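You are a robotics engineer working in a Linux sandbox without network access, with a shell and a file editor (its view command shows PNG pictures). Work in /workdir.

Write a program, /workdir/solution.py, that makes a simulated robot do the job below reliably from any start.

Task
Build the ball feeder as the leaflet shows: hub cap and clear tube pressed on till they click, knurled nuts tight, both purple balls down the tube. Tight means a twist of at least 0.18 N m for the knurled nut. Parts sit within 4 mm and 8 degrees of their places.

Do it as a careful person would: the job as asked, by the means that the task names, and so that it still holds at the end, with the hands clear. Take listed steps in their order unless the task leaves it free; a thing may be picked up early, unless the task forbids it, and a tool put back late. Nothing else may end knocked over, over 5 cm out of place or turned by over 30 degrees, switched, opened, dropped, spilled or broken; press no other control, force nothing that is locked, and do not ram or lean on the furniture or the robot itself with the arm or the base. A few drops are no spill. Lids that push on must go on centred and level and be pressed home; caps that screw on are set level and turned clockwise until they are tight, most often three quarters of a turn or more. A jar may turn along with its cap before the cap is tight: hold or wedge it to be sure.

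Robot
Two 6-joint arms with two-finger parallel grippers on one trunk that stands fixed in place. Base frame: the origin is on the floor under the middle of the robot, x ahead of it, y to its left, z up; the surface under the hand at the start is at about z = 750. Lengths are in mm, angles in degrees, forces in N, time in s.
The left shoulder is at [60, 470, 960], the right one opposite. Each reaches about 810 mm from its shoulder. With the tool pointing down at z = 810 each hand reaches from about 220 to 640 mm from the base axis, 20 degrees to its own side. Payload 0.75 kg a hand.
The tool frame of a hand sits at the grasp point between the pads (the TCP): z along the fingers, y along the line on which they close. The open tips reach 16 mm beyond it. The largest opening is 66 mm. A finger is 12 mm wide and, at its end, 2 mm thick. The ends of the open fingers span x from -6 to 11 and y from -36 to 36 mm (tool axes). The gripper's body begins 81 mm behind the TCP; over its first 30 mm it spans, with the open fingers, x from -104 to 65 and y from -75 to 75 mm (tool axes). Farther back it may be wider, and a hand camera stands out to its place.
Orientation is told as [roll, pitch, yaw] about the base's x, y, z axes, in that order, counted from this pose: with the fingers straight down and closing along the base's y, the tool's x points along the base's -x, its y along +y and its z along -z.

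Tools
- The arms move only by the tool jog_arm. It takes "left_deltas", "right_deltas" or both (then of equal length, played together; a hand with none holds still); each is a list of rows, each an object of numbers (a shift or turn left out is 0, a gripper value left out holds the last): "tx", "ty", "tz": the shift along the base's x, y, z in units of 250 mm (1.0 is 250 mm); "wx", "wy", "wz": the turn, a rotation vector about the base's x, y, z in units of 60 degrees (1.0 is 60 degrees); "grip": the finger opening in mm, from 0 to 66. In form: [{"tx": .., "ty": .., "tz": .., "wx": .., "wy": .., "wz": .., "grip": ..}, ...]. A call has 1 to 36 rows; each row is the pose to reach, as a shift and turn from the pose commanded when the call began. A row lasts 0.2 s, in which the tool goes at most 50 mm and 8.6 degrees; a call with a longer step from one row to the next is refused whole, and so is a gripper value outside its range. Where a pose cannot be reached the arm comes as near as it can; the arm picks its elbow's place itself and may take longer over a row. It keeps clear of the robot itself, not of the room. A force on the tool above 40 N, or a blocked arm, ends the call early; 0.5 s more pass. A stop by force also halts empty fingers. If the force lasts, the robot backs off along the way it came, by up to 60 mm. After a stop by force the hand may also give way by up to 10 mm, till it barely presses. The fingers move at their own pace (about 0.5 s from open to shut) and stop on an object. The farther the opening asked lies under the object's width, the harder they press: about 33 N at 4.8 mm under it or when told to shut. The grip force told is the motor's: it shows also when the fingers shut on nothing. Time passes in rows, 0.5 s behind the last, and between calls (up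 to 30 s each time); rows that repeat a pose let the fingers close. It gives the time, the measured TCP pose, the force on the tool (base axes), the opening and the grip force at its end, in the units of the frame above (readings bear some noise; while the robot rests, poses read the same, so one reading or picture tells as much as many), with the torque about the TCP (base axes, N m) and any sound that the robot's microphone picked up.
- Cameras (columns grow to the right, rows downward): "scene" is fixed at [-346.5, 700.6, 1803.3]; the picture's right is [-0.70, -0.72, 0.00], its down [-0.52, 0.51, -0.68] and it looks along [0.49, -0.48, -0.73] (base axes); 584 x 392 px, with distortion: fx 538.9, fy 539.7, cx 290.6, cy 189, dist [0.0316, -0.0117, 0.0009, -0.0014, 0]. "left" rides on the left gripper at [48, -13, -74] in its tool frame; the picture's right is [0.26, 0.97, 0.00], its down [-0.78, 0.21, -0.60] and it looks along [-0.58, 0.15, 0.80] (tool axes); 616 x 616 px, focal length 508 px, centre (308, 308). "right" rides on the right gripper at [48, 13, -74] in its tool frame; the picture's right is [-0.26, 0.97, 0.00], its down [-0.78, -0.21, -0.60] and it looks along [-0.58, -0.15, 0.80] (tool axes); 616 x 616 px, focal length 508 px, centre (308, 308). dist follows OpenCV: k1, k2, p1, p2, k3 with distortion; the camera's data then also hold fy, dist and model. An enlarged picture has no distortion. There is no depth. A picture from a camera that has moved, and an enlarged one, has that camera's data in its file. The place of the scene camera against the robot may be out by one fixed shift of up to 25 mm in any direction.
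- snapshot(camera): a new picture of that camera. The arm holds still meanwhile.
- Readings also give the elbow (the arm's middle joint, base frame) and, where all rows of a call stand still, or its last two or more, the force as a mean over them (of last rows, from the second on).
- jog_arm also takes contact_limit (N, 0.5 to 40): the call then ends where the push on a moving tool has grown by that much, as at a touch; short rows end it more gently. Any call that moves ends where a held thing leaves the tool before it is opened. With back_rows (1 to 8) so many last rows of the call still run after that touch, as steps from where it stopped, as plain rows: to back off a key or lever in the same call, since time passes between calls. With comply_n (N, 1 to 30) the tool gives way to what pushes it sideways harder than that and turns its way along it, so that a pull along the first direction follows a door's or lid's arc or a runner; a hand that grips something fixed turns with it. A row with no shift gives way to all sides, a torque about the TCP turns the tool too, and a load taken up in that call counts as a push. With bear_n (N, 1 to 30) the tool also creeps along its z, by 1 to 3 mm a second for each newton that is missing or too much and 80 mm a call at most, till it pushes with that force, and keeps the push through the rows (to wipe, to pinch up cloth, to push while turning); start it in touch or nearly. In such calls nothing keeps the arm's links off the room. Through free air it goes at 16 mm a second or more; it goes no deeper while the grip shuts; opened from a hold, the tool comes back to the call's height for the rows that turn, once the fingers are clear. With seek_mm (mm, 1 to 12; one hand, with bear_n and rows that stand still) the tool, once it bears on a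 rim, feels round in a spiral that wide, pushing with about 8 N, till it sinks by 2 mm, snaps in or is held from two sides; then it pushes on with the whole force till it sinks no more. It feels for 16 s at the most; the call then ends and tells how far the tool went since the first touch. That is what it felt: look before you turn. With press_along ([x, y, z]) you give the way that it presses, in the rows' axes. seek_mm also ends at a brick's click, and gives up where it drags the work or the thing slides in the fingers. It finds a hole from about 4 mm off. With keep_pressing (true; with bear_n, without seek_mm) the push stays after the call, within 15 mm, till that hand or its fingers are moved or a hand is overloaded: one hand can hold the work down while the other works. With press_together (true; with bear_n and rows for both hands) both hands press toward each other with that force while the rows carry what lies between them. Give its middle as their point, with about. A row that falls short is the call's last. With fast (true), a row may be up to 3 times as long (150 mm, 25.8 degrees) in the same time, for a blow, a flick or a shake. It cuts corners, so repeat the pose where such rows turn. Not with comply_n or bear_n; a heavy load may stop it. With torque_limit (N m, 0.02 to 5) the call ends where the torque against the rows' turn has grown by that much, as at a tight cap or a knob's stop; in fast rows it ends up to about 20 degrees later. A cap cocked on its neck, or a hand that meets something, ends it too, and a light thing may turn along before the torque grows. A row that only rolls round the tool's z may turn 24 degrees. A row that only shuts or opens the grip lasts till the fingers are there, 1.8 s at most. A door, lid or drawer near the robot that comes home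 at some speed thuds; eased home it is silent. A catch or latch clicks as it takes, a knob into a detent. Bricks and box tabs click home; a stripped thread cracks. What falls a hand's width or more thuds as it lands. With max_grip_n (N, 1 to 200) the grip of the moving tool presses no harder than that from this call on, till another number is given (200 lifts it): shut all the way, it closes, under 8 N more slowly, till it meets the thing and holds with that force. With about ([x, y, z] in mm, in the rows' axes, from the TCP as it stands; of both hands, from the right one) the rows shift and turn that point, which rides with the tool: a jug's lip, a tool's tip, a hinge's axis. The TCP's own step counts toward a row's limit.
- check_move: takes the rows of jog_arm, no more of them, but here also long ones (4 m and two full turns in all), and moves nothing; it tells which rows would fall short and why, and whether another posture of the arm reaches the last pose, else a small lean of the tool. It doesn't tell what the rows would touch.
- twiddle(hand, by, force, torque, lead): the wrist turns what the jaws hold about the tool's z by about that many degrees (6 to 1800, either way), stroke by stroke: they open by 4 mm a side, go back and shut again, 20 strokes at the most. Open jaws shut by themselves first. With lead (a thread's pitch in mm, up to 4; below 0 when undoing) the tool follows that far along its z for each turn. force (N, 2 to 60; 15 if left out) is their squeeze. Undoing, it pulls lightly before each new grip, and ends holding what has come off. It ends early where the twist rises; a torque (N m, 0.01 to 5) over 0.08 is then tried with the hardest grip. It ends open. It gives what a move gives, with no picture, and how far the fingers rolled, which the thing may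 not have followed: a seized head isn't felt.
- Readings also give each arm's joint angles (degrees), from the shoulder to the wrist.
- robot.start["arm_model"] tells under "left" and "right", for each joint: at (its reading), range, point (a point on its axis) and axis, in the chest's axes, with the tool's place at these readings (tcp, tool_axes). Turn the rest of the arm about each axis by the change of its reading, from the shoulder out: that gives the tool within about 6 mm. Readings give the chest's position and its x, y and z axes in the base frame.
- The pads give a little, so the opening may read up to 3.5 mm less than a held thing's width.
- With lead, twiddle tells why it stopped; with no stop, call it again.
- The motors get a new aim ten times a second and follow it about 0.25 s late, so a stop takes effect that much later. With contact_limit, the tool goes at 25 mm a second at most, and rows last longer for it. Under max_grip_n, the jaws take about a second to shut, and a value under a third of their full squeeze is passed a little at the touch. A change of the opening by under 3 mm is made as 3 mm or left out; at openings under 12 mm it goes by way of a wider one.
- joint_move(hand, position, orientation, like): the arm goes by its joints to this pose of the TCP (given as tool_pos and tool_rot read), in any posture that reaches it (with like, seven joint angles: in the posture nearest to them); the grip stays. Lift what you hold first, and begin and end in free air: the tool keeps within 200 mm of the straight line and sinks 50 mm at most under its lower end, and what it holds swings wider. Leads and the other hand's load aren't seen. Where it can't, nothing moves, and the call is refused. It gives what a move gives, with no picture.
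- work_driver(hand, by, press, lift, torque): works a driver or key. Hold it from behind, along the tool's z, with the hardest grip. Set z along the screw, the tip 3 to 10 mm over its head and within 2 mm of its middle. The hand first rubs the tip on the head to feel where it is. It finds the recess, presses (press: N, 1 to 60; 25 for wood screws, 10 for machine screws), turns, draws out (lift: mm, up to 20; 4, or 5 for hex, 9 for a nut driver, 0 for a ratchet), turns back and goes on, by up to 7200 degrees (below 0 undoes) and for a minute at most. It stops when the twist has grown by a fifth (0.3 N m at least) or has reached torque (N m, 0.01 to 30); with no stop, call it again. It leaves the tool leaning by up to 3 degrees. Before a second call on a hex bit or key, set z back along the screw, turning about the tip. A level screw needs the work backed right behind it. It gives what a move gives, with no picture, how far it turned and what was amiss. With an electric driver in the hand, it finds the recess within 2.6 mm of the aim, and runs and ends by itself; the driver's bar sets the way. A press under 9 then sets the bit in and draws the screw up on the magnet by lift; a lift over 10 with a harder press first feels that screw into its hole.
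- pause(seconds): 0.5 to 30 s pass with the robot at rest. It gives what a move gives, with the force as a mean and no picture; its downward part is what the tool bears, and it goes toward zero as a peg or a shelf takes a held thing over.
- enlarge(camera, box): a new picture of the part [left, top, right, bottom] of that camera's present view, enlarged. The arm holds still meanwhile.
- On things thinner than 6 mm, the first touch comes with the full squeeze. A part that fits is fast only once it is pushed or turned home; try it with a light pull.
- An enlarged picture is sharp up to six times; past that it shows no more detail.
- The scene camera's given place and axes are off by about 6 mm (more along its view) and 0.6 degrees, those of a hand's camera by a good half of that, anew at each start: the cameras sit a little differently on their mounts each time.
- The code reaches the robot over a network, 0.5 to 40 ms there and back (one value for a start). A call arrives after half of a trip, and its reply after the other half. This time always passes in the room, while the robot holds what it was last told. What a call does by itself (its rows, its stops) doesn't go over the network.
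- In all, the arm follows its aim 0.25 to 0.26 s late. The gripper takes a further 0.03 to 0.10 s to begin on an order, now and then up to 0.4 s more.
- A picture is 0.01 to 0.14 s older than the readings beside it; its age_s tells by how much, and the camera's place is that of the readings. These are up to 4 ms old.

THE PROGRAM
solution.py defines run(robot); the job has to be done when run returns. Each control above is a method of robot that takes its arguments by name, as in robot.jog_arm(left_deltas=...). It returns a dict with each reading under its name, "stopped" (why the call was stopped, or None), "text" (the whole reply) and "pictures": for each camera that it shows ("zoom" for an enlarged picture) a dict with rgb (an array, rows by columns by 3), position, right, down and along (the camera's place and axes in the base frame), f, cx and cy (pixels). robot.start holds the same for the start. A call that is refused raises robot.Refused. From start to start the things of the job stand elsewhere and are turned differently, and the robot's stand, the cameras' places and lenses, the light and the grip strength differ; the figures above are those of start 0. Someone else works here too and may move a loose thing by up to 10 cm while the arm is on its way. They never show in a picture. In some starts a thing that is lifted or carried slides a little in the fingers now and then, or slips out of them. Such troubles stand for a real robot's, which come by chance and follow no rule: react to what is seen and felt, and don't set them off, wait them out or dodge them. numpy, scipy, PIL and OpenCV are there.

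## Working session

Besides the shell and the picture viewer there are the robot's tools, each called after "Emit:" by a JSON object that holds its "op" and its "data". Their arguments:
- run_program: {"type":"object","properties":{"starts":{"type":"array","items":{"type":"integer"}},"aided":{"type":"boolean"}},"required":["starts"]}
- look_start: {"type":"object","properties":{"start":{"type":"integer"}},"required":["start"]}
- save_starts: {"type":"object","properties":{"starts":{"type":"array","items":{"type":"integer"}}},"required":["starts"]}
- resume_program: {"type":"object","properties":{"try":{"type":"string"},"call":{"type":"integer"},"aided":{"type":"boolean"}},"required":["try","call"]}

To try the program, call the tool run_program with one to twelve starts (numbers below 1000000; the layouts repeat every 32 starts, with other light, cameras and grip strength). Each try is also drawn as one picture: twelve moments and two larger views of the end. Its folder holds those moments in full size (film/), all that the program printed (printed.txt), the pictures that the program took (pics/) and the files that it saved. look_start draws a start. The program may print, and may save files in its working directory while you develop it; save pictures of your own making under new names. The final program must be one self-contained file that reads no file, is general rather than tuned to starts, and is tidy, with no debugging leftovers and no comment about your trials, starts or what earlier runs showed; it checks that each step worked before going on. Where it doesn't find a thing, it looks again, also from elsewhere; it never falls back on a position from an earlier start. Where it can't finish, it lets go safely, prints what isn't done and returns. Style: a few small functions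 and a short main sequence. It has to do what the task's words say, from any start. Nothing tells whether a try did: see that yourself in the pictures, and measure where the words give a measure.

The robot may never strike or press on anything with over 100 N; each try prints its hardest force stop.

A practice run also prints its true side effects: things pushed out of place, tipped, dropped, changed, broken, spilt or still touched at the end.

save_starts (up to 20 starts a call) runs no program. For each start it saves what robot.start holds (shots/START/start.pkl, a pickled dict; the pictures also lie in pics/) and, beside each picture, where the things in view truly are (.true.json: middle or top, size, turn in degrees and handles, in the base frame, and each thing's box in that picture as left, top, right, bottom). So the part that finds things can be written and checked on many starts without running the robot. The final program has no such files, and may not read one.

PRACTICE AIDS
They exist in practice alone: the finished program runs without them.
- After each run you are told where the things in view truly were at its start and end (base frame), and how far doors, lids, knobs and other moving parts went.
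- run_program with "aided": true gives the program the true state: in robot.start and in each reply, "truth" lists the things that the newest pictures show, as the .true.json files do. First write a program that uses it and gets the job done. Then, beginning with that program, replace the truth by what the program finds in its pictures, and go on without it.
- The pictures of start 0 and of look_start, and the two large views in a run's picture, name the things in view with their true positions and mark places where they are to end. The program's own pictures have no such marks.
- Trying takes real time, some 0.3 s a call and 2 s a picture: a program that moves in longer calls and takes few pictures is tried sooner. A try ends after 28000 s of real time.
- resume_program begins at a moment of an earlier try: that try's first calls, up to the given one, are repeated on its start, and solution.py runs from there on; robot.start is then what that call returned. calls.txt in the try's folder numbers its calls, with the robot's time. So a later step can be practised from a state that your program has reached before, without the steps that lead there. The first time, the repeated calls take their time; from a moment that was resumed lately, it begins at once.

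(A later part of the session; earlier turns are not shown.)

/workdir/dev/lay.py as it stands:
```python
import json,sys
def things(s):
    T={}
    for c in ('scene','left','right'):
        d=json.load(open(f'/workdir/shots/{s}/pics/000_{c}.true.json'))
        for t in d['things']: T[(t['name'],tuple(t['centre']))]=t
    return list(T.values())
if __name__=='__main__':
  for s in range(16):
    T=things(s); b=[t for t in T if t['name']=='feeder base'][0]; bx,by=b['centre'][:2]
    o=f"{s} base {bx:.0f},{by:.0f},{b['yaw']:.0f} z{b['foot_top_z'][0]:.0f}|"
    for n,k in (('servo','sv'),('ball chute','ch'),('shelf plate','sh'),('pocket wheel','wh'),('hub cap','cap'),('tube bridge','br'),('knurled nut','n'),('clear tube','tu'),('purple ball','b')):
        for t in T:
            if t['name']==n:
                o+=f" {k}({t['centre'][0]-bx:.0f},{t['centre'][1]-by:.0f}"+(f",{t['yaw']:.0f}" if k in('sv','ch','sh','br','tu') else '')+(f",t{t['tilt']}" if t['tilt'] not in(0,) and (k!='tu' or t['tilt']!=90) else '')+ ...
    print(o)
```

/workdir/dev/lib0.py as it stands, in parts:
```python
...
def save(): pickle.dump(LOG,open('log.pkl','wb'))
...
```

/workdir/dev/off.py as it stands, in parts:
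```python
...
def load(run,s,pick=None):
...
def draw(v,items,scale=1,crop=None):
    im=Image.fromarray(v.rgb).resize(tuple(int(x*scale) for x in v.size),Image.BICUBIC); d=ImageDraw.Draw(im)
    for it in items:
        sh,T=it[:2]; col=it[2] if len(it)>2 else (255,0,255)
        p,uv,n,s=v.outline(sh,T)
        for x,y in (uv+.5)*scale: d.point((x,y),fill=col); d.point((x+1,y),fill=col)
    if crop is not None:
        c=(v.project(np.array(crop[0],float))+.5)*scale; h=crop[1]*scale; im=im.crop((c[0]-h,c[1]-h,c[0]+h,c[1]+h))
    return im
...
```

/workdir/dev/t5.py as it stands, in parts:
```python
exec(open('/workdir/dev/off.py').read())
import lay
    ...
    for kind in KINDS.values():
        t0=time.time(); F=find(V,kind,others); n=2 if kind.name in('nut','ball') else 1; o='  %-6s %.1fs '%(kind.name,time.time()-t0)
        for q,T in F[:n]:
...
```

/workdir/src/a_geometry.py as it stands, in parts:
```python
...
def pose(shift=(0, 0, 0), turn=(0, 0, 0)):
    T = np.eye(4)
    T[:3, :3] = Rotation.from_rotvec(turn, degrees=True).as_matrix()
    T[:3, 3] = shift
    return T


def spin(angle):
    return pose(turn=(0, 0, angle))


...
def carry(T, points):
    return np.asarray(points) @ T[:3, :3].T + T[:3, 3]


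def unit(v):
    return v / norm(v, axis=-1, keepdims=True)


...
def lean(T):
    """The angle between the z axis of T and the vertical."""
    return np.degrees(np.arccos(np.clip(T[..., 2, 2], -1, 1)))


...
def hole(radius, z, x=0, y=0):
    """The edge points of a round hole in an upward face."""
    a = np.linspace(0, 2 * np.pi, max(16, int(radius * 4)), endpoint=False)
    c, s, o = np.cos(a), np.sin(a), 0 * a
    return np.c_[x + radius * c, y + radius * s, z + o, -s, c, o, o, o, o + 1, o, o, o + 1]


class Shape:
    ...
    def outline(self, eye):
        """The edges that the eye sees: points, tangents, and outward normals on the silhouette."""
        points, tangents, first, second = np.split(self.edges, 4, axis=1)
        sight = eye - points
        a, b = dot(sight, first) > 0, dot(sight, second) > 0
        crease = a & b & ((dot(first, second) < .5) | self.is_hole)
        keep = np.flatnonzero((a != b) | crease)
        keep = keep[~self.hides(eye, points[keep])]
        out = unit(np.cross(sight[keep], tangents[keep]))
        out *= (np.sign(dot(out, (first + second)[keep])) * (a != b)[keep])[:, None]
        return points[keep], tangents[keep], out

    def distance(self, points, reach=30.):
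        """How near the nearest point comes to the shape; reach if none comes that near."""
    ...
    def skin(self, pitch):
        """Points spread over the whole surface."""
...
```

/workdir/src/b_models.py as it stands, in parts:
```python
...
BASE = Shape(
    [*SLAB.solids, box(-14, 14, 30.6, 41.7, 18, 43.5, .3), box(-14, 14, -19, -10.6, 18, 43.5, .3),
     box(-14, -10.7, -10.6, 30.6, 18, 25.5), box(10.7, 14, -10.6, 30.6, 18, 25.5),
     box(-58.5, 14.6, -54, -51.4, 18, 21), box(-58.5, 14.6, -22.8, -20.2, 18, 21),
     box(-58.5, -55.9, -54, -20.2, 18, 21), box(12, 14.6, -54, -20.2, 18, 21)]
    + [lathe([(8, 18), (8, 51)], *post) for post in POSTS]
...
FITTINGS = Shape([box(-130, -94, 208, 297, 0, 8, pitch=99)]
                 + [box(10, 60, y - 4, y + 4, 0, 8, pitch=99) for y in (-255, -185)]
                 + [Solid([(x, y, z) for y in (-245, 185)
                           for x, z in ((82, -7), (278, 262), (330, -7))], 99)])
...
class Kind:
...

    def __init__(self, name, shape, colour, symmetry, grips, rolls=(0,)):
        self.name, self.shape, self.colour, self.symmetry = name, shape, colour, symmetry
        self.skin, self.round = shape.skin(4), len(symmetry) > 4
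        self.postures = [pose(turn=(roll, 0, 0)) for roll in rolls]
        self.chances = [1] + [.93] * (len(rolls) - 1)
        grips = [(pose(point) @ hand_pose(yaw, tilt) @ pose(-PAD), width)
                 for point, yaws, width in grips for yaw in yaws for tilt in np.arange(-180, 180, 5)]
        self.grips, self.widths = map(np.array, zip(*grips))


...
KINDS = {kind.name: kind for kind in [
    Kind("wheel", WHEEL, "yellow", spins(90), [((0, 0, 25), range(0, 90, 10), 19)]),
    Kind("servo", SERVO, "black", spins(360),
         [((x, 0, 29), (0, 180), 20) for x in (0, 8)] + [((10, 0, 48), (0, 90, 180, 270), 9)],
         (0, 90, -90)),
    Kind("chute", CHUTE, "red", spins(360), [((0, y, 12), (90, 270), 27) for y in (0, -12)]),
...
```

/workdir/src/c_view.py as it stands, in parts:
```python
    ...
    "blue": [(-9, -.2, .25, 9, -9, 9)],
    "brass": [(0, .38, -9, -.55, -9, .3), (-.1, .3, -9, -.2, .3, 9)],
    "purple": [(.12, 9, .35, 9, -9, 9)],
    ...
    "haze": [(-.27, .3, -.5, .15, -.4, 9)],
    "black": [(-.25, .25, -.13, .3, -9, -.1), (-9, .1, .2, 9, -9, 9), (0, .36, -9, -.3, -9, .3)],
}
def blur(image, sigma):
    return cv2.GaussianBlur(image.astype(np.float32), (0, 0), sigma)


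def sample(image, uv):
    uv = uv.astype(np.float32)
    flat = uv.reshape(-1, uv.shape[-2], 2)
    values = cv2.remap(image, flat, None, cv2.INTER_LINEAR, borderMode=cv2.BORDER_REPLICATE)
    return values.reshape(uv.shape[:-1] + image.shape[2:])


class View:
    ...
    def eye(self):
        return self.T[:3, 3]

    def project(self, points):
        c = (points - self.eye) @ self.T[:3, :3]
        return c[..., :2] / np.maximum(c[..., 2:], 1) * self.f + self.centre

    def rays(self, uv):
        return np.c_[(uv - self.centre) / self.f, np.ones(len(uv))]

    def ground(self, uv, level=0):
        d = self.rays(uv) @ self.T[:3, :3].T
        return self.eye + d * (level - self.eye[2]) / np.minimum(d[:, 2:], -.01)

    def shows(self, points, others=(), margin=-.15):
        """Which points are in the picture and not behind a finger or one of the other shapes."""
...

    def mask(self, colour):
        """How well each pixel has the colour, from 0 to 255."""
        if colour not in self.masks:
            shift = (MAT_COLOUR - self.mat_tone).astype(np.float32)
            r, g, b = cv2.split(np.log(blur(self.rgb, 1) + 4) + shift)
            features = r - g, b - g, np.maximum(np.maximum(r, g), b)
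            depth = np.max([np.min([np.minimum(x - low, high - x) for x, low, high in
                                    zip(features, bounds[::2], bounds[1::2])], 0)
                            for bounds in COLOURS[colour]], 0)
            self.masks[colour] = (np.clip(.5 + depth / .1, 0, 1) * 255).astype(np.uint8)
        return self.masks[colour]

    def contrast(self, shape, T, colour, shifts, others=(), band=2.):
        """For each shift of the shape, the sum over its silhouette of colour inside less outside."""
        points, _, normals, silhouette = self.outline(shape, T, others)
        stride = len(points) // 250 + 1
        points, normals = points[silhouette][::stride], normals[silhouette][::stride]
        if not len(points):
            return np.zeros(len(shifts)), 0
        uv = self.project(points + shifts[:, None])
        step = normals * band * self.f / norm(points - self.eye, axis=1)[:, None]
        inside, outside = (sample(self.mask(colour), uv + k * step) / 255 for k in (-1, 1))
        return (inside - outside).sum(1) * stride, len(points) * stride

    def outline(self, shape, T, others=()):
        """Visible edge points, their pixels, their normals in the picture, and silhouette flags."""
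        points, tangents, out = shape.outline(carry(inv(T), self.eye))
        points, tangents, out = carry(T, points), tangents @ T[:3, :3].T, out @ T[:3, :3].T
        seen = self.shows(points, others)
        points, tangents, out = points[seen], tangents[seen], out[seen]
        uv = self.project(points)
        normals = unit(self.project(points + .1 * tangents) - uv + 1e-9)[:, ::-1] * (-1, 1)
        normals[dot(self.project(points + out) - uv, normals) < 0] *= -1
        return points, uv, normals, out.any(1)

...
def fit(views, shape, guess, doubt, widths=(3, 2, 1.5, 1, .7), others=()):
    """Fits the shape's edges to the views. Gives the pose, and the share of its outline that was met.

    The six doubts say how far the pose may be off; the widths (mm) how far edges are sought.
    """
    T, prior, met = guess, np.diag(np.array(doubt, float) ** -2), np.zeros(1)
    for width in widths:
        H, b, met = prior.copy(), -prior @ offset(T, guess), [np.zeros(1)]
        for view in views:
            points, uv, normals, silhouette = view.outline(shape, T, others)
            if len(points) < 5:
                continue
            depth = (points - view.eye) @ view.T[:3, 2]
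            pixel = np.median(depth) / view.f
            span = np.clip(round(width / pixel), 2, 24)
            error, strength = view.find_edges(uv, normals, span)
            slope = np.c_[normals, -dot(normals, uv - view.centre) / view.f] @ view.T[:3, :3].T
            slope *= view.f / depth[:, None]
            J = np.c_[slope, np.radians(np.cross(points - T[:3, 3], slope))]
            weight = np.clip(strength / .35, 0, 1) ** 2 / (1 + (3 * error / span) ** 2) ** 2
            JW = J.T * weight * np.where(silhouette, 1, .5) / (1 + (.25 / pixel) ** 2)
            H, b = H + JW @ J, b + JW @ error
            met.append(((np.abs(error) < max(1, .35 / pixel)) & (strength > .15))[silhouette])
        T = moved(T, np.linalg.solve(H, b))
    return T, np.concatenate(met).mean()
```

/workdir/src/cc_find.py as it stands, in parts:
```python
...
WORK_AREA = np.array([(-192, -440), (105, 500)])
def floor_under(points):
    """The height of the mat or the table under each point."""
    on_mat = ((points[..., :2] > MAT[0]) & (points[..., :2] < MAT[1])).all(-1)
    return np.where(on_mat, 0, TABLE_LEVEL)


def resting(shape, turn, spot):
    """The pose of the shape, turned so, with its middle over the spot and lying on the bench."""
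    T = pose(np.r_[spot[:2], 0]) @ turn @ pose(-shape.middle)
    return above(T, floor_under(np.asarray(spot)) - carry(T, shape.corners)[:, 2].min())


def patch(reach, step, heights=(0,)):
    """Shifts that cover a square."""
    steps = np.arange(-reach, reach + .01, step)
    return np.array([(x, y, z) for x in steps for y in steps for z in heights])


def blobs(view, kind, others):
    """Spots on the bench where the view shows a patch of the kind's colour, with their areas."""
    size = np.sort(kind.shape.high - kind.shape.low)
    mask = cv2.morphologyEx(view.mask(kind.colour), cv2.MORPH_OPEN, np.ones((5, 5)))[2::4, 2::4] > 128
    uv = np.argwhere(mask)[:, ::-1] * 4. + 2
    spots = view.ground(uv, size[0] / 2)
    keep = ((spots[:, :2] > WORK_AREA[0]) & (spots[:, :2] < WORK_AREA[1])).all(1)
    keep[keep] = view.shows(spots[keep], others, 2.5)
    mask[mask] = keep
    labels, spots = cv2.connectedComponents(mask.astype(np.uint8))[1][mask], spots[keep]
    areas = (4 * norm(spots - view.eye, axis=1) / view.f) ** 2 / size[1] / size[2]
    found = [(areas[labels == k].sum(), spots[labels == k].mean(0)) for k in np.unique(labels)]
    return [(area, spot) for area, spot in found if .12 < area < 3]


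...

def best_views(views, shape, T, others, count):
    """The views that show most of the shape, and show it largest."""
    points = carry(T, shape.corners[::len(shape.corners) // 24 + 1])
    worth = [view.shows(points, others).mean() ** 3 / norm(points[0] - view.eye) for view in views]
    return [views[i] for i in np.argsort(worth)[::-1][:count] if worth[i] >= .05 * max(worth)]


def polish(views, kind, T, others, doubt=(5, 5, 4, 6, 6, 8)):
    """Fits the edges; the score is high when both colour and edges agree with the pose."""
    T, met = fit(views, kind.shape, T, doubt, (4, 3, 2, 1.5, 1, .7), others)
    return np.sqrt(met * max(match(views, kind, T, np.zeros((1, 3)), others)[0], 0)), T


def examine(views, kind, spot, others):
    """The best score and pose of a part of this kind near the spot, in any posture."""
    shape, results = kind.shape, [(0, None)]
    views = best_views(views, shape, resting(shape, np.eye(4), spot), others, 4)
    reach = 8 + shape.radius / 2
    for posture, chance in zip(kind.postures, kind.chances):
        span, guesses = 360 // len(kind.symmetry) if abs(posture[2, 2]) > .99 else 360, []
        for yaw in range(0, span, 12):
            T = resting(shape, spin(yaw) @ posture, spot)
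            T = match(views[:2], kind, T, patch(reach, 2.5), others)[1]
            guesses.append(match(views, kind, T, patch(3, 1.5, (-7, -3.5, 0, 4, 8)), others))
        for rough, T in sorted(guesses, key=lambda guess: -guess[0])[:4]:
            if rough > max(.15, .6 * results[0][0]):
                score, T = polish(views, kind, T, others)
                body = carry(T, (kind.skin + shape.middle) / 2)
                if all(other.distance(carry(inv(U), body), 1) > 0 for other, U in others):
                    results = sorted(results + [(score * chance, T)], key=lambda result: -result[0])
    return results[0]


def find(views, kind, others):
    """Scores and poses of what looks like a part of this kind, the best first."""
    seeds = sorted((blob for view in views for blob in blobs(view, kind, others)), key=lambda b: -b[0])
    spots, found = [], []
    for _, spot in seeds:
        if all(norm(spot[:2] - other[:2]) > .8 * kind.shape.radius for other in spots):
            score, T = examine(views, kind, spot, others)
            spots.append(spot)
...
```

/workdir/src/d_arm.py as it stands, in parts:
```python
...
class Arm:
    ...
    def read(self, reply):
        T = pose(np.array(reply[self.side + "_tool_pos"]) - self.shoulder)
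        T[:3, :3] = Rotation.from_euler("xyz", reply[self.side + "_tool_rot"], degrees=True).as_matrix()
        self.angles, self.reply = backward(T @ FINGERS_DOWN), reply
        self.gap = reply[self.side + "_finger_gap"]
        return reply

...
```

View /workdir/tmp/a.png

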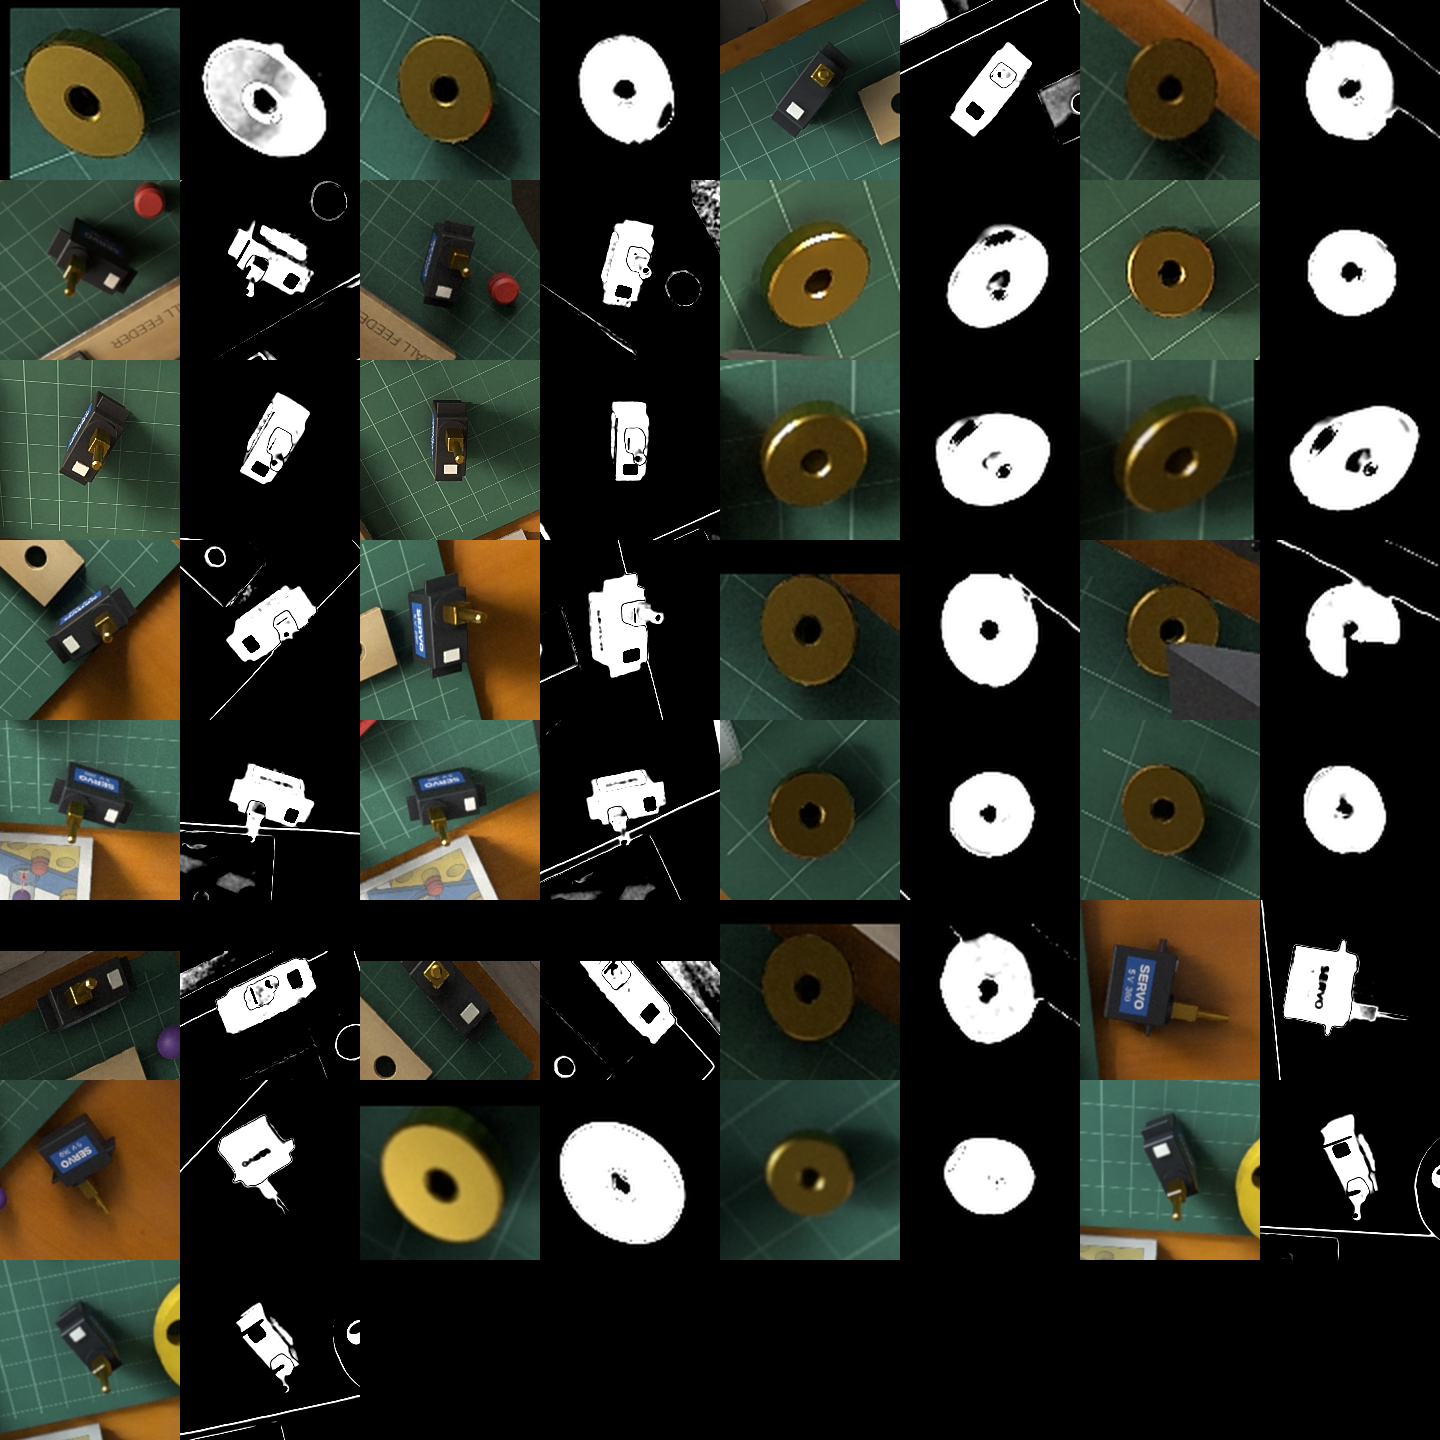

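```bash
cd /workdir; export OMP_NUM_THREADS=1
python3 - <<'E'
s=open('src/cc_find.py').read()
s=s[:s.index('def blobs')]+'''def best_views(views, shape, T, others, count):
    """The views that show most of the shape, and show it largest."""
    points = carry(T, shape.corners[::len(shape.corners) // 24 + 1])
    worth = [view.shows(points, others).mean() ** 3 / norm(points[0] - view.eye) for view in views]
    return [views[i] for i in np.argsort(worth)[::-1][:count] if worth[i] >= .05 * max(worth)]


def polish(views, kind, T, others, doubt=(5, 5, 4, 6, 6, 8), widths=(3, 2, 1.5, 1, .7)):
    """Fits the edges; the score is high when colours and edges all agree with the pose."""
    T, met = fit(views, kind.shape, T, doubt, widths, others)
    sums = [view.contrast(kind.shape, T, kind.colour, np.zeros((1, 3)), others) for view in views]
    contrast = sum(total[0] for total, _ in sums) / (sum(count for _, count in sums) + kind.shape.radius)
    return np.sqrt(met * max(contrast, 0)), T


class Search:
    """Looks for one kind of part in some views, among other things that are known."""

    def __init__(self, views, kind, others):
        self.views, self.kind, self.others = views, kind, others
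        self.votes = {view: self.vote(view) for view in views}
        inward = kind.shape.middle - kind.skin
        self.points = (kind.skin + unit(inward + 1e-6))[::len(kind.skin) // 120 + 1]

    def vote(self, view):
        """For every third pixel 1 if it has the colour, -1 if not, 0 if it shows something known."""
        mask = cv2.morphologyEx(view.mask(self.kind.colour), cv2.MORPH_OPEN, np.ones((3, 3)))
        votes = (mask[1::3, 1::3] / np.float32(127.5) - 1) * view.unhidden()
        uv = np.argwhere(votes > 0)[:, ::-1] * 3. + 1
        level = 0 if self.kind.colour in ("haze", "black", "brass") else 12
        votes[votes > 0] *= view.shows(view.ground(uv, level), self.others, 2)
        return votes

    def support(self, views, points):
        """From -1 to 1: how much the views agree that these groups of points have the colour."""
        votes = np.array([sample(self.votes[view], (view.project(points) - 1) / 3, cv2.BORDER_CONSTANT)
                          for view in views])
        return votes.sum((0, -1)) / (np.abs(votes).sum((0, -1)) + .3 * points.shape[-2])

    def spots(self):
        """The middles of the patches on the bench that have the colour and a fitting size."""
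        size = np.sort(self.kind.shape.high - self.kind.shape.low)
        x, y = np.meshgrid(*[np.arange(low, high, 4.) for low, high in WORK_AREA.T])
        points = np.stack([x, y, 0 * x], -1)
        points[..., 2] = floor_under(points) + .6 * size[0]
        agreed = (self.support(self.views, points.reshape(-1, 1, 3)) > .3).astype(np.uint8)
        count, labels = cv2.connectedComponents(agreed.reshape(x.shape))
        patches = sorted((points[labels == k] for k in range(1, count)), key=len, reverse=True)
        return [p.mean(0) for p in patches if .15 < 16 * len(p) / size[1] / size[2] < 3][:6]

    def climb(self, views, T):
        """Shifts and turns the pose until its points have the colour in all views."""
        middle = carry(T, self.kind.shape.middle)
        for step in (4, 3, 2, 2, 1.5, 1):
            shifts, angle = patch(step, step, (-step, 0, step)), 40 * step / self.kind.shape.radius
            turns = [pose(middle) @ spin(k * angle) @ pose(-middle) @ T for k in (0, -1, 1)]
            points = np.array([carry(U, self.points) for U in turns])[:, None] + shifts[:, None]
            worth = self.support(views, points) - .002 * norm(shifts * (1, 1, 2), axis=1)
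            i, j = np.unravel_index(worth.argmax(), worth.shape)
            T, middle = pose(shifts[j]) @ turns[i], middle + shifts[j]
        return T

    def guesses(self, views, posture, spot):
        """The likeliest few poses in this posture near the spot."""
        kind, upright = self.kind, abs(posture[2, 2]) > .99
        shifts = patch(9 + kind.shape.radius // 8 * 3, 3)
        poses = [resting(kind.shape, spin(yaw) @ posture, spot)
                 for yaw in range(0, 360 // len(kind.symmetry) if upright else 360, 10)]
        worth = np.array([self.support(views, carry(T, self.points) + shifts[:, None]) for T in poses])
        best = worth.max(1)
        peaks = [i for i in np.argsort(-best) if best[i] >= max(best[i - 1], best[(i + 1) % len(best)])]
        return [self.climb(views, pose(shifts[worth[i].argmax()]) @ poses[i])
                for i in (range(len(poses)) if len(poses) < 10 else peaks[:3]) if best[i] > best.max() - .25]

    def examine(self, spot):
        """The best score and pose of such a part near the spot."""
        kind, shape, results = self.kind, self.kind.shape, [(0, None)]
        views = best_views(self.views, shape, resting(shape, np.eye(4), spot), self.others, 4)
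        for posture, chance in zip(kind.postures, kind.chances):
            for T in self.guesses(views, posture, spot):
                score, T = polish(views, kind, T, self.others)
                body = carry(T, (kind.skin + shape.middle) / 2)
                if all(other.distance(carry(inv(U), body), 1) > 0 for other, U in self.others):
                    results.append((score * chance * marked(views, kind, T), T))
        return max(results, key=lambda result: result[0])

    def finds(self):
        """Scores and poses of all that looks like such a part, the best first."""
        results = [self.examine(spot) for spot in self.spots()]
        return sorted((result for result in results if result[0] > 0), key=lambda result: -result[0])


def marked(views, kind, T):
    """Near 1 if the spots of other colours that the kind bears are where the pose puts them."""
    seen = [sample(view.mask(colour), view.project(carry(T, [point])))[0] / 255
            for view in views for colour, point in kind.marks
            if view.shows(carry(T, [point]))[0]]
    return .7 + .45 * np.mean(seen) if seen else 1
'''
open('src/cc_find.py','w').write(s)
s=open('src/c_view.py').read()
s=s.replace('''def sample(image, uv):
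    uv = uv.astype(np.float32)
    flat = uv.reshape(-1, uv.shape[-2], 2)
    values = cv2.remap(image, flat, None, cv2.INTER_LINEAR, borderMode=cv2.BORDER_REPLICATE)
''','''def sample(image, uv, border=cv2.BORDER_REPLICATE):
    flat = uv.astype(np.float32).reshape(-1, uv.shape[-2], 2)
    values = cv2.remap(image, flat, None, cv2.INTER_LINEAR, borderMode=border)
''')
s=s.replace('''    def mask(self, colour):''','''    def unhidden(self):
        """For every third pixel, whether it looks past the fingers."""
        if "fingers" not in self.masks:
            uv = np.stack(np.meshgrid(*[np.arange(1., n, 3) for n in self.size]), -1)
            far = carry(self.T, 200 * self.rays(uv.reshape(-1, 2)))
            self.masks["fingers"] = self.shows(far).reshape(uv.shape[:2])
        return self.masks["fingers"]

    def mask(self, colour):''')
s=s.replace('''[(0, .38, -9, -.55, -9, .3), (-.1, .3, -9, -.2, .3, 9)]''','[(-.35, .36, -9, -.6, -9, 9)]')
s=s.replace('''(-9, .1, .2, 9, -9, 9), (0, .36, -9, -.3, -9, .3)],''','''(-9, .1, .2, 9, -9, 9), (-.3, .36, -9, -.45, -9, 9),
              (-.33, .25, -.3, .3, -9, -.7)],''')
s=s.replace('''        """The edges''','''        """The edges''')
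s=s.replace("met.append(((np.abs(error) < max(1, .35 / pixel)) & (strength > .15))[silhouette])","met.append(((np.abs(error) < max(1, .35 / pixel)) & (strength > .15))[bold])")
s=s.replace("points, uv, normals, silhouette = view.outline(shape, T, others)\n            if len","points, uv, normals, _, bold = view.outline(shape, T, others)\n            if len").replace("np.where(silhouette, 1, .5)","np.where(bold, 1, .5)")
s=s.replace("points, _, normals, silhouette = self.outline(shape, T, others)","points, _, normals, silhouette, _ = self.outline(shape, T, others)")
s=s.replace('''        """Visible edge points, their pixels, their normals in the picture, and silhouette flags."""
        points, tangents, out = shape.outline(carry(inv(T), self.eye))''','''        """Visible edge points, their pixels and normals, and which are silhouette, or that or a hole."""
        points, tangents, out, holes = shape.outline(carry(inv(T), self.eye))''').replace("return points, uv, normals, out.any(1)","return points, uv, normals, out.any(1), out.any(1) | holes[seen]")
open('src/c_view.py','w').write(s)
s=open('src/a_geometry.py').read()
s=s.replace("return points[keep], tangents[keep], out","return points[keep], tangents[keep], out, self.is_hole[keep]").replace("points, tangents, and outward normals on the silhouette.","points, tangents, the silhouette's normals, and hole flags.")
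open('src/a_geometry.py','w').write(s)
s=open('src/b_models.py').read()
s=s.replace("grips, rolls=(0,)):","grips, rolls=(0,), marks=()):").replace("self.skin, self.round = shape.skin(4), len(symmetry) > 4","self.skin, self.round, self.marks = shape.skin(4), len(symmetry) > 4, marks")
s=s.replace("         (0, 90, -90)),",'''         (0, 90, -90), [("white", (-14, 0, 37.4)), ("brass", (10, 0, 50))]),''')
open('src/b_models.py','w').write(s)
s=open('dev/off.py').read().replace("p,uv,n,s=v.outline(sh,T)","uv=v.outline(sh,T)[1]"); open('dev/off.py','w').write(s)
E
sed -i 's/F=find(V,kind,others)/F=Search(V,kind,others).finds()/' dev/t5.py
cat > dev/sum5.py <<'E'
import re,collections
L=open('/workdir/tmp/o1.txt').read().split('\n')+open('/workdir/tmp/o2.txt').read().split('\n'); D=collections.defaultdict(list); s=None
for l in L:
    if l.startswith('start'): s=l.split()[1]
    elif l.startswith('  ') and len(l.split())>2: D[l.split()[0]].append(s+': '+re.sub(' +',' ',' '.join(l.split()[1:]).replace('lean ','').replace('dyaw ','')))
    elif l: print(l)
for k,v in D.items(): print(k); print('  '+'; '.join(v).replace(' | []',''))
E
(python3 dev/t5.py 0 1 2 4 6 7 > tmp/o1.txt 2>&1 &  python3 dev/t5.py 9 10 11 12 14 15 > tmp/o2.txt 2>&1; wait); python3 dev/sum5.py
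```

```text
wheel
  0: 1.0s 0.83 [-0.1 0.4 -0.1] 0/0 0.1; 1: 1.0s 0.71 [0.2 0. 0.3] 5/7 181.6; 2: 1.0s 0.85 [ 0.3 0.5 -0.3] 0/0 -0.2; 4: 1.0s 0.58 [-0.3 -0.1 1. ] 4/7 51.1; 6: 1.3s 0.83 [-0. 0.2 0.1] 0/0 180.0 | [0.05]; 7: 1.1s 0.83 [ 0.2 0.4 -0.4] 0/0 -89.8 | [0.1]; 9: 0.9s 0.71 [-0.1 -0. 0.6] 5/7 23.4; 10: 1.3s 0.78 [ 0.2 0.6 -0.3] 0/0 89.7 | [0.05]; 11: 0.9s 0.85 [ 0.2 0.3 -0.2] 0/0 179.8; 12: 1.1s 0.78 [ 0. 0. -0.1] 1/0 89.5; 14: 1.0s 0.84 [ 0.1 0.3 -0.2] 0/0 0.3; 15: 1.5s 0.68 [0.1 0.7 0.3] 1/0 178.0 | [0.1]
servo
  0: 2.0s 0.49 [ 0.3 0.3 -2.1] 0/0 0.4 | [0.13, 0.05]; 1: 2.7s 0.35 [-0.5 1.7 -6.8] 1/0 2.0 | [0.15, 0.05]; 2: 2.0s 0.50 [ 0.2 2.1 -3.3] 1/0 1.2 | [0.13]; 4: 0.9s 0.18 [-7.5 14.6 1.3] 2/0 242.0 | [0.09]; 6: 2.1s 0.48 [ 0.4 0.6 -4.5] 1/0 -0.7 | [0.14]; 7: 1.1s 0.46 [ 0.2 -0.1 -3.5] 0/0 -0.1; 9: 2.0s 0.56 [ 0.5 0.1 -2.9] 1/0 -1.0 | [0.14]; 10: 2.2s 0.52 [ 0.4 -0.1 -3. ] 0/0 -1.4 | [0.13]; 11: 1.6s 0.52 [ 0.2 0.4 -0.5] 0/0 -0.0 | [0.14]; 12: 2.2s 0.62 [ 0.8 1. -0.7] 90/90 -1.0 | [0.15]; 14: 3.5s 0.70 [ 0.3 0.3 -0.3] 0/0 0.7 | [0.14, 0.05, 0.04]; 15: 2.9s 0.58 [ 0.3 0.4 -0.5] 0/0 0.1 | [0.22, 0.08, 0.05]
chute
  0: 0.3s 0.78 [-0. -0.1 -0.4] 0/0 -0.0; 1: 0.3s 0.77 [-0.1 0.4 -0.2] 1/0 -0.7; 2: 0.4s 0.76 [-0. 0.1 -0.1] 0/0 0.3; 4: 0.3s 0.74 [ 0.2 0.1 -0.4] 1/0 -0.3; 6: 0.3s 0.73 [ 0. 0.3 -0.2] 1/0 -0.3; 7: 0.3s 0.63 [ 0.5 -0. -2.4] 3/0 0.2; 9: 0.3s 0.76 [ 0.5 0.2 -0.6] 1/0 0.1; 10: 0.5s 0.76 [ 0.2 0.1 -0.3] 2/0 -0.7 | [0.19]; 11: 0.3s 0.66 [ 0.1 0.3 -0.4] 1/0 0.7; 12: 0.3s 0.67 [ 0.1 -0. 0. ] 1/0 0.5; 14: 0.4s 0.70 [-0.1 0.3 -1. ] 1/0 0.7 | [0.22]; 15: 0.3s 0.72 [-0.1 0. -0.1] 1/0 0.7
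shelf
  0: 0.6s 0.86 [ 0.5 -0.4 -0.3] 0/0 179.8; 1: 0.8s 0.45 [-244.4 -66. -14.7] 3/0 180.1; 2: 1.0s 0.93 [-0.5 -0.1 1.2] 0/0 180.2 | [0.13]; 4: 0.6s 0.89 [-0.2 0.4 0.7] 3/0 180.3; 6: 0.6s 0.77 [-0. -1.6 0.3] 2/0 180.7; 7: 0.9s 0.11 [-239.1 -75.5 -15.1] 1/0 194.9; 9: 0.9s 0.93 [ 0.2 0.1 -0.3] 1/0 179.8 | [0.18]; 10: 0.7s; 11: 1.0s 0.91 [0.1 0. 0.2] 1/0 179.8 | [0.17]; 12: 0.7s; 14: 0.8s 0.93 [-0.1 0. 0.6] 1/0 179.8; 15: 0.9s
bridge
  0: 0.4s 0.55 [ 3.3 -1.5 -2.1] 3/3 180.9; 1: 0.4s 0.60 [ 0.7 -3.8 -1.3] 1/0 179.9; 2: 0.4s 0.62 [-0.7 -1.1 3.6] 5/3 180.3; 4: 0.2s 0.40 [-0.1 -4.2 -2.8] 3/0 180.1; 6: 0.3s 0.75 [-0.2 0. 1.3] 1/0 179.9; 7: 0.3s 0.53 [ 0.7 -2.5 0.3] 3/3 -0.2; 9: 0.3s 0.59 [ 1.1 -3.2 -3.2] 2/0 180.5; 10: 0.4s 0.61 [ 1.7 -1.6 1. ] 3/0 179.7; 11: 0.4s 0.54 [-5.7 -1.2 -0.5] 3/0 179.3; 12: 0.4s 0.55 [ 0.2 -4.2 0. ] 2/0 179.9; 14: 0.3s 0.50 [ 0.4 -7.3 -0.7] 1/0 179.6; 15: 0.4s 0.78 [-0.1 -0.1 0.8] 0/0 180.0
cap
  0: 0.8s 0.94 [-0.1 -0. 0.1] 2/0; 1: 0.8s 0.91 [-0.1 -0.1 -0. ] 2/0; 2: 1.2s 0.94 [ 0.2 -0. -0.3] 1/0 | [0.04]; 4: 1.2s 0.89 [-0. -0.4 -0.2] 1/0; 6: 0.8s 0.64 [-0.6 0. 1.8] 34/36; 7: 0.3s 0.94 [ 0. -0.3 0.2] 1/0; 9: 1.5s 0.94 [0. 0. 0.1] 1/0 | [0.23]; 10: 1.1s 0.80 [-0.2 -1.2 0.5] 96/90; 11: 0.7s 0.95 [ 0.1 0.2 -0.1] 0/0 | [0.18]; 12: 0.6s 0.93 [-0.1 -0.1 0.3] 1/0; 14: 0.5s 0.84 [-0.3 0.7 -0.4] 90/93; 15: 0.7s 0.93 [0.3 0.3 0.4] 3/0
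nut
  0: 0.3s 0.85 [0.3 0.4 0.1] 4/0 0.85 [0.1 0.5 0.6] 4/0 | [0.05]; 1: 0.3s 0.88 [ 0.1 -0.1 -0.6] 1/0 0.84 [-0.3 0.5 -3.1] 6/0 | [0.08, 0.07, 0.03]; 2: 0.2s 0.91 [ 0.6 -0.8 -3. ] 4/0 0.89 [0.1 0. 0.2] 3/0; 4: 0.3s 0.85 [ 0.1 0.1 -0.2] 2/0 0.79 [ 0.5 0.4 -0.9] 3/0; 6: 0.2s 0.83 [ 0.4 0.2 -0.5] 3/0 0.60 [ 0.5 1. -1. ] 3/0; 7: 0.3s 0.84 [ 0.4 0.1 -0.4] 3/0 0.84 [-0.3 -0.3 0.5] 4/0 | [0.07, 0.03]; 9: 0.2s 0.86 [ 0.2 0.1 -0.3] 3/0 0.82 [ 0.1 0.3 -1.1] 3/0; 10: 0.3s 0.81 [ 0.1 -0.4 0.5] 4/0 0.64 [ 0.7 -0.1 -1.2] 3/0 | [0.14]; 11: 0.3s 0.82 [ 0.1 -0.2 -0.9] 2/0 0.75 [ 0.4 0.4 -0.5] 3/0; 12: 0.2s 0.86 [-0. -1.5 -6.3] 4/0 0.77 [ 0.1 0.3 -0.4] 3/0; 14: 0.2s 0.89 [ 0.2 -0.3 -1.7] 2/0 0.85 [ 0.2 -0.3 -1.4] 2/0 | [0.05]; 15: 0.4s 0.77 [ 0.4 0.3 -0.8] 3/0 0.75 [0.2 0.1 0.4] 3/0 | [0.06, 0.05, 0.04]
ball
  0: 0.2s 0.91 [-0. 0. 0.2] 2/0 0.91 [0. 0.3 1.2] 2/0; 1: 0.3s 0.91 [ 0. 0.5 -0.3] 2/0 0.86 [-0.2 0.1 0.5] 0/0; 2: 0.2s 0.96 [0.1 0.1 0.2] 2/0 0.92 [-59.1 327.5 0.4] 1/0; 4: 0.3s 0.93 [ 0.4 0.1 -0.2] 2/0 0.87 [-0.1 -0. 0.3] 1/0; 6: 0.2s 0.93 [-0.1 0.1 0.5] 3/0 0.91 [-0.2 -0.1 0.6] 1/0; 7: 0.2s 0.93 [0.2 0.1 0.6] 2/0 0.90 [-0. 0.4 0.7] 3/0; 9: 0.3s 0.92 [-0.1 0. 0.5] 1/0 0.92 [0.1 0. 0.2] 3/0; 10: 0.3s 0.88 [-0.3 -0.3 2.5] 2/0 0.83 [ 0. -0. 0.3] 0/0; 11: 0.3s 0.94 [0.1 0.2 1.1] 2/0 0.86 [0. 0.1 0.4] 2/0; 12: 0.3s 0.95 [ 0.1 0.2 -0.1] 1/0 0.87 [0.1 0.1 0.1] 2/0; 14: 0.2s 0.96 [ 0. -0.1 0.4] 3/0 0.85 [-0.1 0.3 3.8] 2/0; 15: 0.2s 0.89 [-0.4 -0.6 2.5] 2/0 0.79 [-51.5 139.8 -10.2] 1/0
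tube
  0: 1.4s 0.84 [ 0.5 0.4 -1.4] 89/90 | [0.58, 0.57, 0.56]; 1: 1.5s 0.39 [ 272. -193.8 -12.3] 88/90 | [0.39, 0.24, 0.13]; 2: 1.3s 0.85 [ 0.2 -0.1 -0.8] 91/90 | [0.43, 0.33, 0.23]; 4: 1.5s 0.85 [ 0.1 0.3 -0.5] 91/90 | [0.54, 0.44, 0.38]; 6: 1.8s 0.85 [ 0.4 0.1 -1.4] 91/90 | [0.38, 0.06]; 7: 1.4s 0.86 [ 0.2 0.1 -0.9] 91/90 | [0.58, 0.51, 0.47]; 9: 1.5s 0.78 [-0.1 0.8 -1.5] 92/90 | [0.56, 0.55, 0.39]; 10: 1.9s 0.77 [-0.4 0. -0.6] 91/90 | [0.21, 0.2, 0.11]; 11: 1.8s 0.85 [ 0. -0.4 -1.9] 92/90 | [0.58, 0.52, 0.29]; 12: 1.4s 0.85 [ 0.4 0.3 -1.4] 89/90 | [0.58, 0.56, 0.54]; 14: 1.4s 0.79 [ 0.9 0.4 -1.4] 91/89 | [0.56, 0.56, 0.42]; 15: 1.7s 0.78 [-0.5 0.2 -0.5] 90/90 | [0.59, 0.41, 0.37]
```

```bash
cd /workdir; export OMP_NUM_THREADS=1
cat > dev/t6.py <<'E'
exec(open('/workdir/dev/off.py').read())
ims=[]
for s,k in ((10,'shelf'),(15,'shelf'),(1,'tube'),(0,'tube'),(4,'servo'),(11,'bridge')):
    rec,V=load(10,s,lambda j,r:j<16); S=Search(V,KINDS[k],[(BASE,np.eye(4)),(FITTINGS,np.eye(4))])
    size = np.sort(S.kind.shape.high - S.kind.shape.low)
    x, y = np.meshgrid(*[np.arange(low, high, 4.) for low, high in WORK_AREA.T]); P=np.stack([x,y,0*x],-1); P[...,2]=floor_under(P)+.6*size[0]
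    a=S.support(V,P.reshape(-1,1,3)).reshape(x.shape); n=sum(np.abs(sample(S.votes[v],(v.project(P)-1)/3,cv2.BORDER_CONSTANT)) for v in V)
    ims.append(np.dstack([np.clip(a,0,1)*255,np.clip(a,0,1)*255,np.clip(n*50,0,255)]).astype(np.uint8).transpose(1,0,2)[::-1,::-1])
im=np.vstack([np.hstack(ims[i:i+2]) for i in (0,2,4)]); Image.fromarray(im).resize((im.shape[1]*4,im.shape[0]*4),0).save('tmp/a.png')
E
python3 dev/t6.py
```

```text
(no output)
```

View /workdir/tmp/a.png

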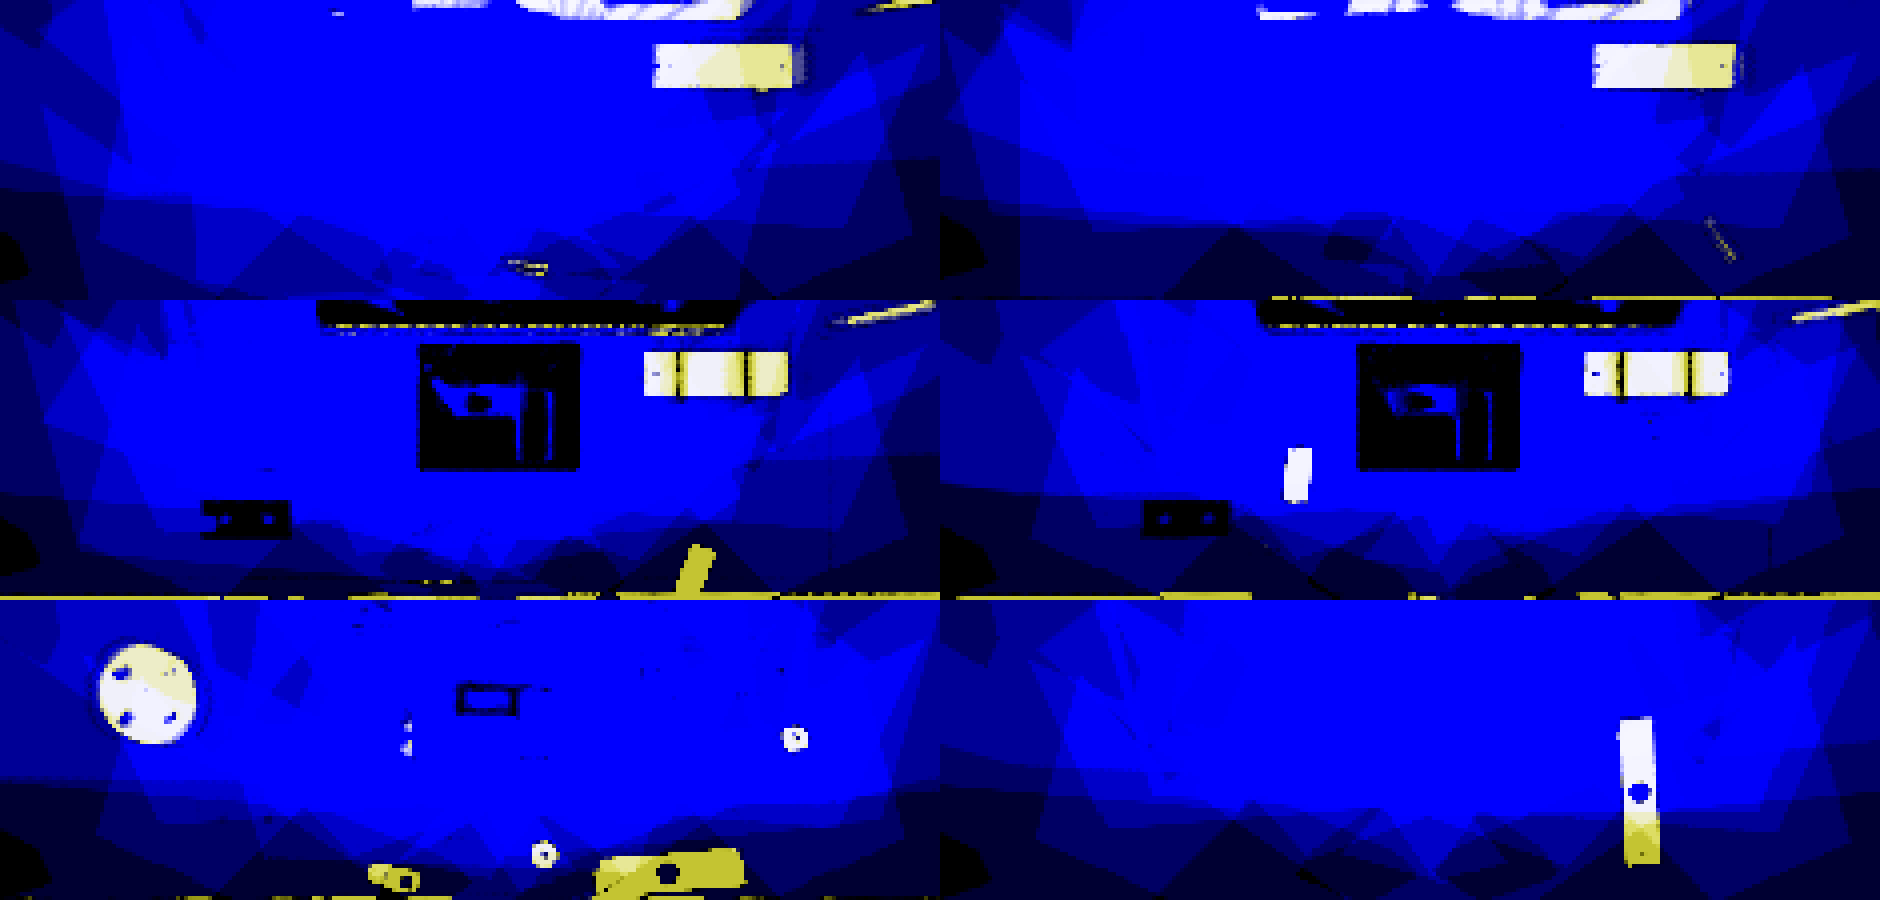

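```bash
cd /workdir; export OMP_NUM_THREADS=1
python3 - <<'E'
s=open('src/cc_find.py').read()
a=s.index('    def climb'); b=s.index('    def guesses'); s=s[:a]+s[b:]
s=s.replace("self.climb(views, pose(shifts[worth[i].argmax()]) @ poses[i])","climb(views, kind, pose(shifts[worth[i].argmax()]) @ poses[i], self.others)")
s=s.replace('''def polish(''','''def climb(views, kind, T, others, steps=(3, 2.5, 2, 1.5)):
    """Shifts and turns the pose so that its silhouette parts the kind's colour from the rest."""
    turning = not kind.round or 10 < lean(T) < 170
    for step in steps:
        middle, options = carry(T, kind.shape.middle), []
        shifts = patch(2 * step, step * 2 / 3, np.arange(-2, 3) * step * .8)
        for angle in np.array([0, -1, 1] if turning else [0]) * 60 * step / kind.shape.radius:
            U = pose(middle) @ spin(angle) @ pose(-middle) @ T
            worth = agreement(views, kind, U, others, shifts, step) - .003 * np.abs(shifts[:, 2])
            options.append((worth.max(), pose(shifts[worth.argmax()]) @ U))
        T = max(options, key=lambda option: option[0])[1]
    return T


def agreement(views, kind, T, others, shifts=np.zeros((1, 3)), band=2.):
    """Up to 1 for each shift: how well the silhouette has the colour inside and none outside."""
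    sums = [view.contrast(kind.shape, T, kind.colour, shifts, others, band) for view in views]
    return sum(total for total, _ in sums) / (sum(count for _, count in sums) + kind.shape.radius)


def polish(''')
a=s.index("    sums = [view.contrast(kind.shape, T, kind.colour, np.zeros"); b=s.index("\n\nclass Search")
s=s[:a]+"    return np.sqrt(met * max(agreement(views, kind, T, others)[0], 0)), T\n"+s[b:]
s=s.replace('''        agreed = (self.support(self.views, points.reshape(-1, 1, 3)) > .3).astype(np.uint8)
        count, labels = cv2.connectedComponents(agreed.reshape(x.shape))''','''        agreed = blur(self.support(self.views, points.reshape(-1, 1, 3)).reshape(x.shape), 1) > .15
        count, labels = cv2.connectedComponents(agreed.astype(np.uint8))''')
s=s.replace('''                body = carry(T, (kind.skin + shape.middle) / 2)
                if all(other.distance(carry(inv(U), body), 1) > 0 for other, U in self.others):''','''                body = carry(T, (kind.skin + shape.middle) / 2)
                if all(other.distance(carry(inv(U), body), 1) > -2 for other, U in self.others):''')
open('src/cc_find.py','w').write(s)
E
sed -i 's/; print(.  .+.; ..join(v).replace.*/; print("  "+"; ".join(x for x in v if not good(x)).replace(" | []",""), "| good",sum(map(good,v)))/' dev/sum5.py
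sed -i '1a def good(x):\n    q=re.findall(r"([01]\\.\\d\\d) \\[([^]]*)\\] (\\d+)/(\\d+)(?: (-?\\d+\\.\\d)(?!\\d))?",x)\n    return bool(q) and all(float(a)>.55 and max(abs(float(t)) for t in b.split())<2 and abs(int(c)-int(d))<7 and (not e or abs((float(e)+45)%90-45)<2) for a,b,c,d,e in q)' dev/sum5.py
(python3 dev/t5.py 0 1 2 4 6 7 > tmp/o1.txt 2>&1 &  python3 dev/t5.py 9 10 11 12 14 15 > tmp/o2.txt 2>&1; wait); python3 dev/sum5.py
```

```text
wheel
  4: 2.2s 0.60 [-0.3 -0.1 0.7] 4/7 39.3; 15: 3.8s 0.72 [-0.2 0.3 0.6] 1/0 177.8 | [0.11] | good 10
servo
  0: 4.1s 0.29 [-2.1 6.2 1.7] 1/0 -1.0 | [0.16, 0.09]; 11: 3.4s 0.38 [ 0.5 -6.4 4.1] 1/0 -0.4 | [0.18] | good 10
chute
   | good 12
shelf
  15: 1.4s 0.76 [ 0.3 -4.6 -0.1] 2/0 180.7 | [0.09] | good 11
bridge
  4: 0.3s 0.68 [-0.5 -0.2 3.6] 4/0 179.7 | good 11
cap
   | good 12
nut
  10: 0.3s 0.78 [ 0.2 -0.2 0.7] 2/0 0.18 [162.8 29.6 -3.6] 1/0; 12: 0.2s 0.86 [ 0. -1.2 -4.7] 5/0 0.78 [-0. 0.3 -0.3] 4/0; 14: 0.3s 0.89 [ 0.1 -0.3 -2.1] 2/0 0.86 [ 0.2 -0.3 -1.3] 2/0 | [0.13] | good 9
ball
  2: 0.3s 0.96 [0.1 0.1 0.2] 2/0 0.92 [-59.1 327.5 0.4] 1/0; 10: 0.3s 0.89 [-0.3 -0.4 2.5] 2/0 0.83 [0. 0. 0.4] 1/0; 14: 0.3s 0.96 [ 0. -0.1 0.4] 2/0 0.85 [-0.1 0.3 3.6] 2/0; 15: 0.2s 0.91 [-0.4 -0.6 2.3] 2/0 | good 8
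tube
  1: 2.1s 0.41 [-8.6 3.4 -3. ] 88/90 | [0.4, 0.3]; 11: 2.5s 0.85 [ 0.1 -0.4 -2. ] 88/90 | [0.66, 0.6, 0.37] | good 10
```

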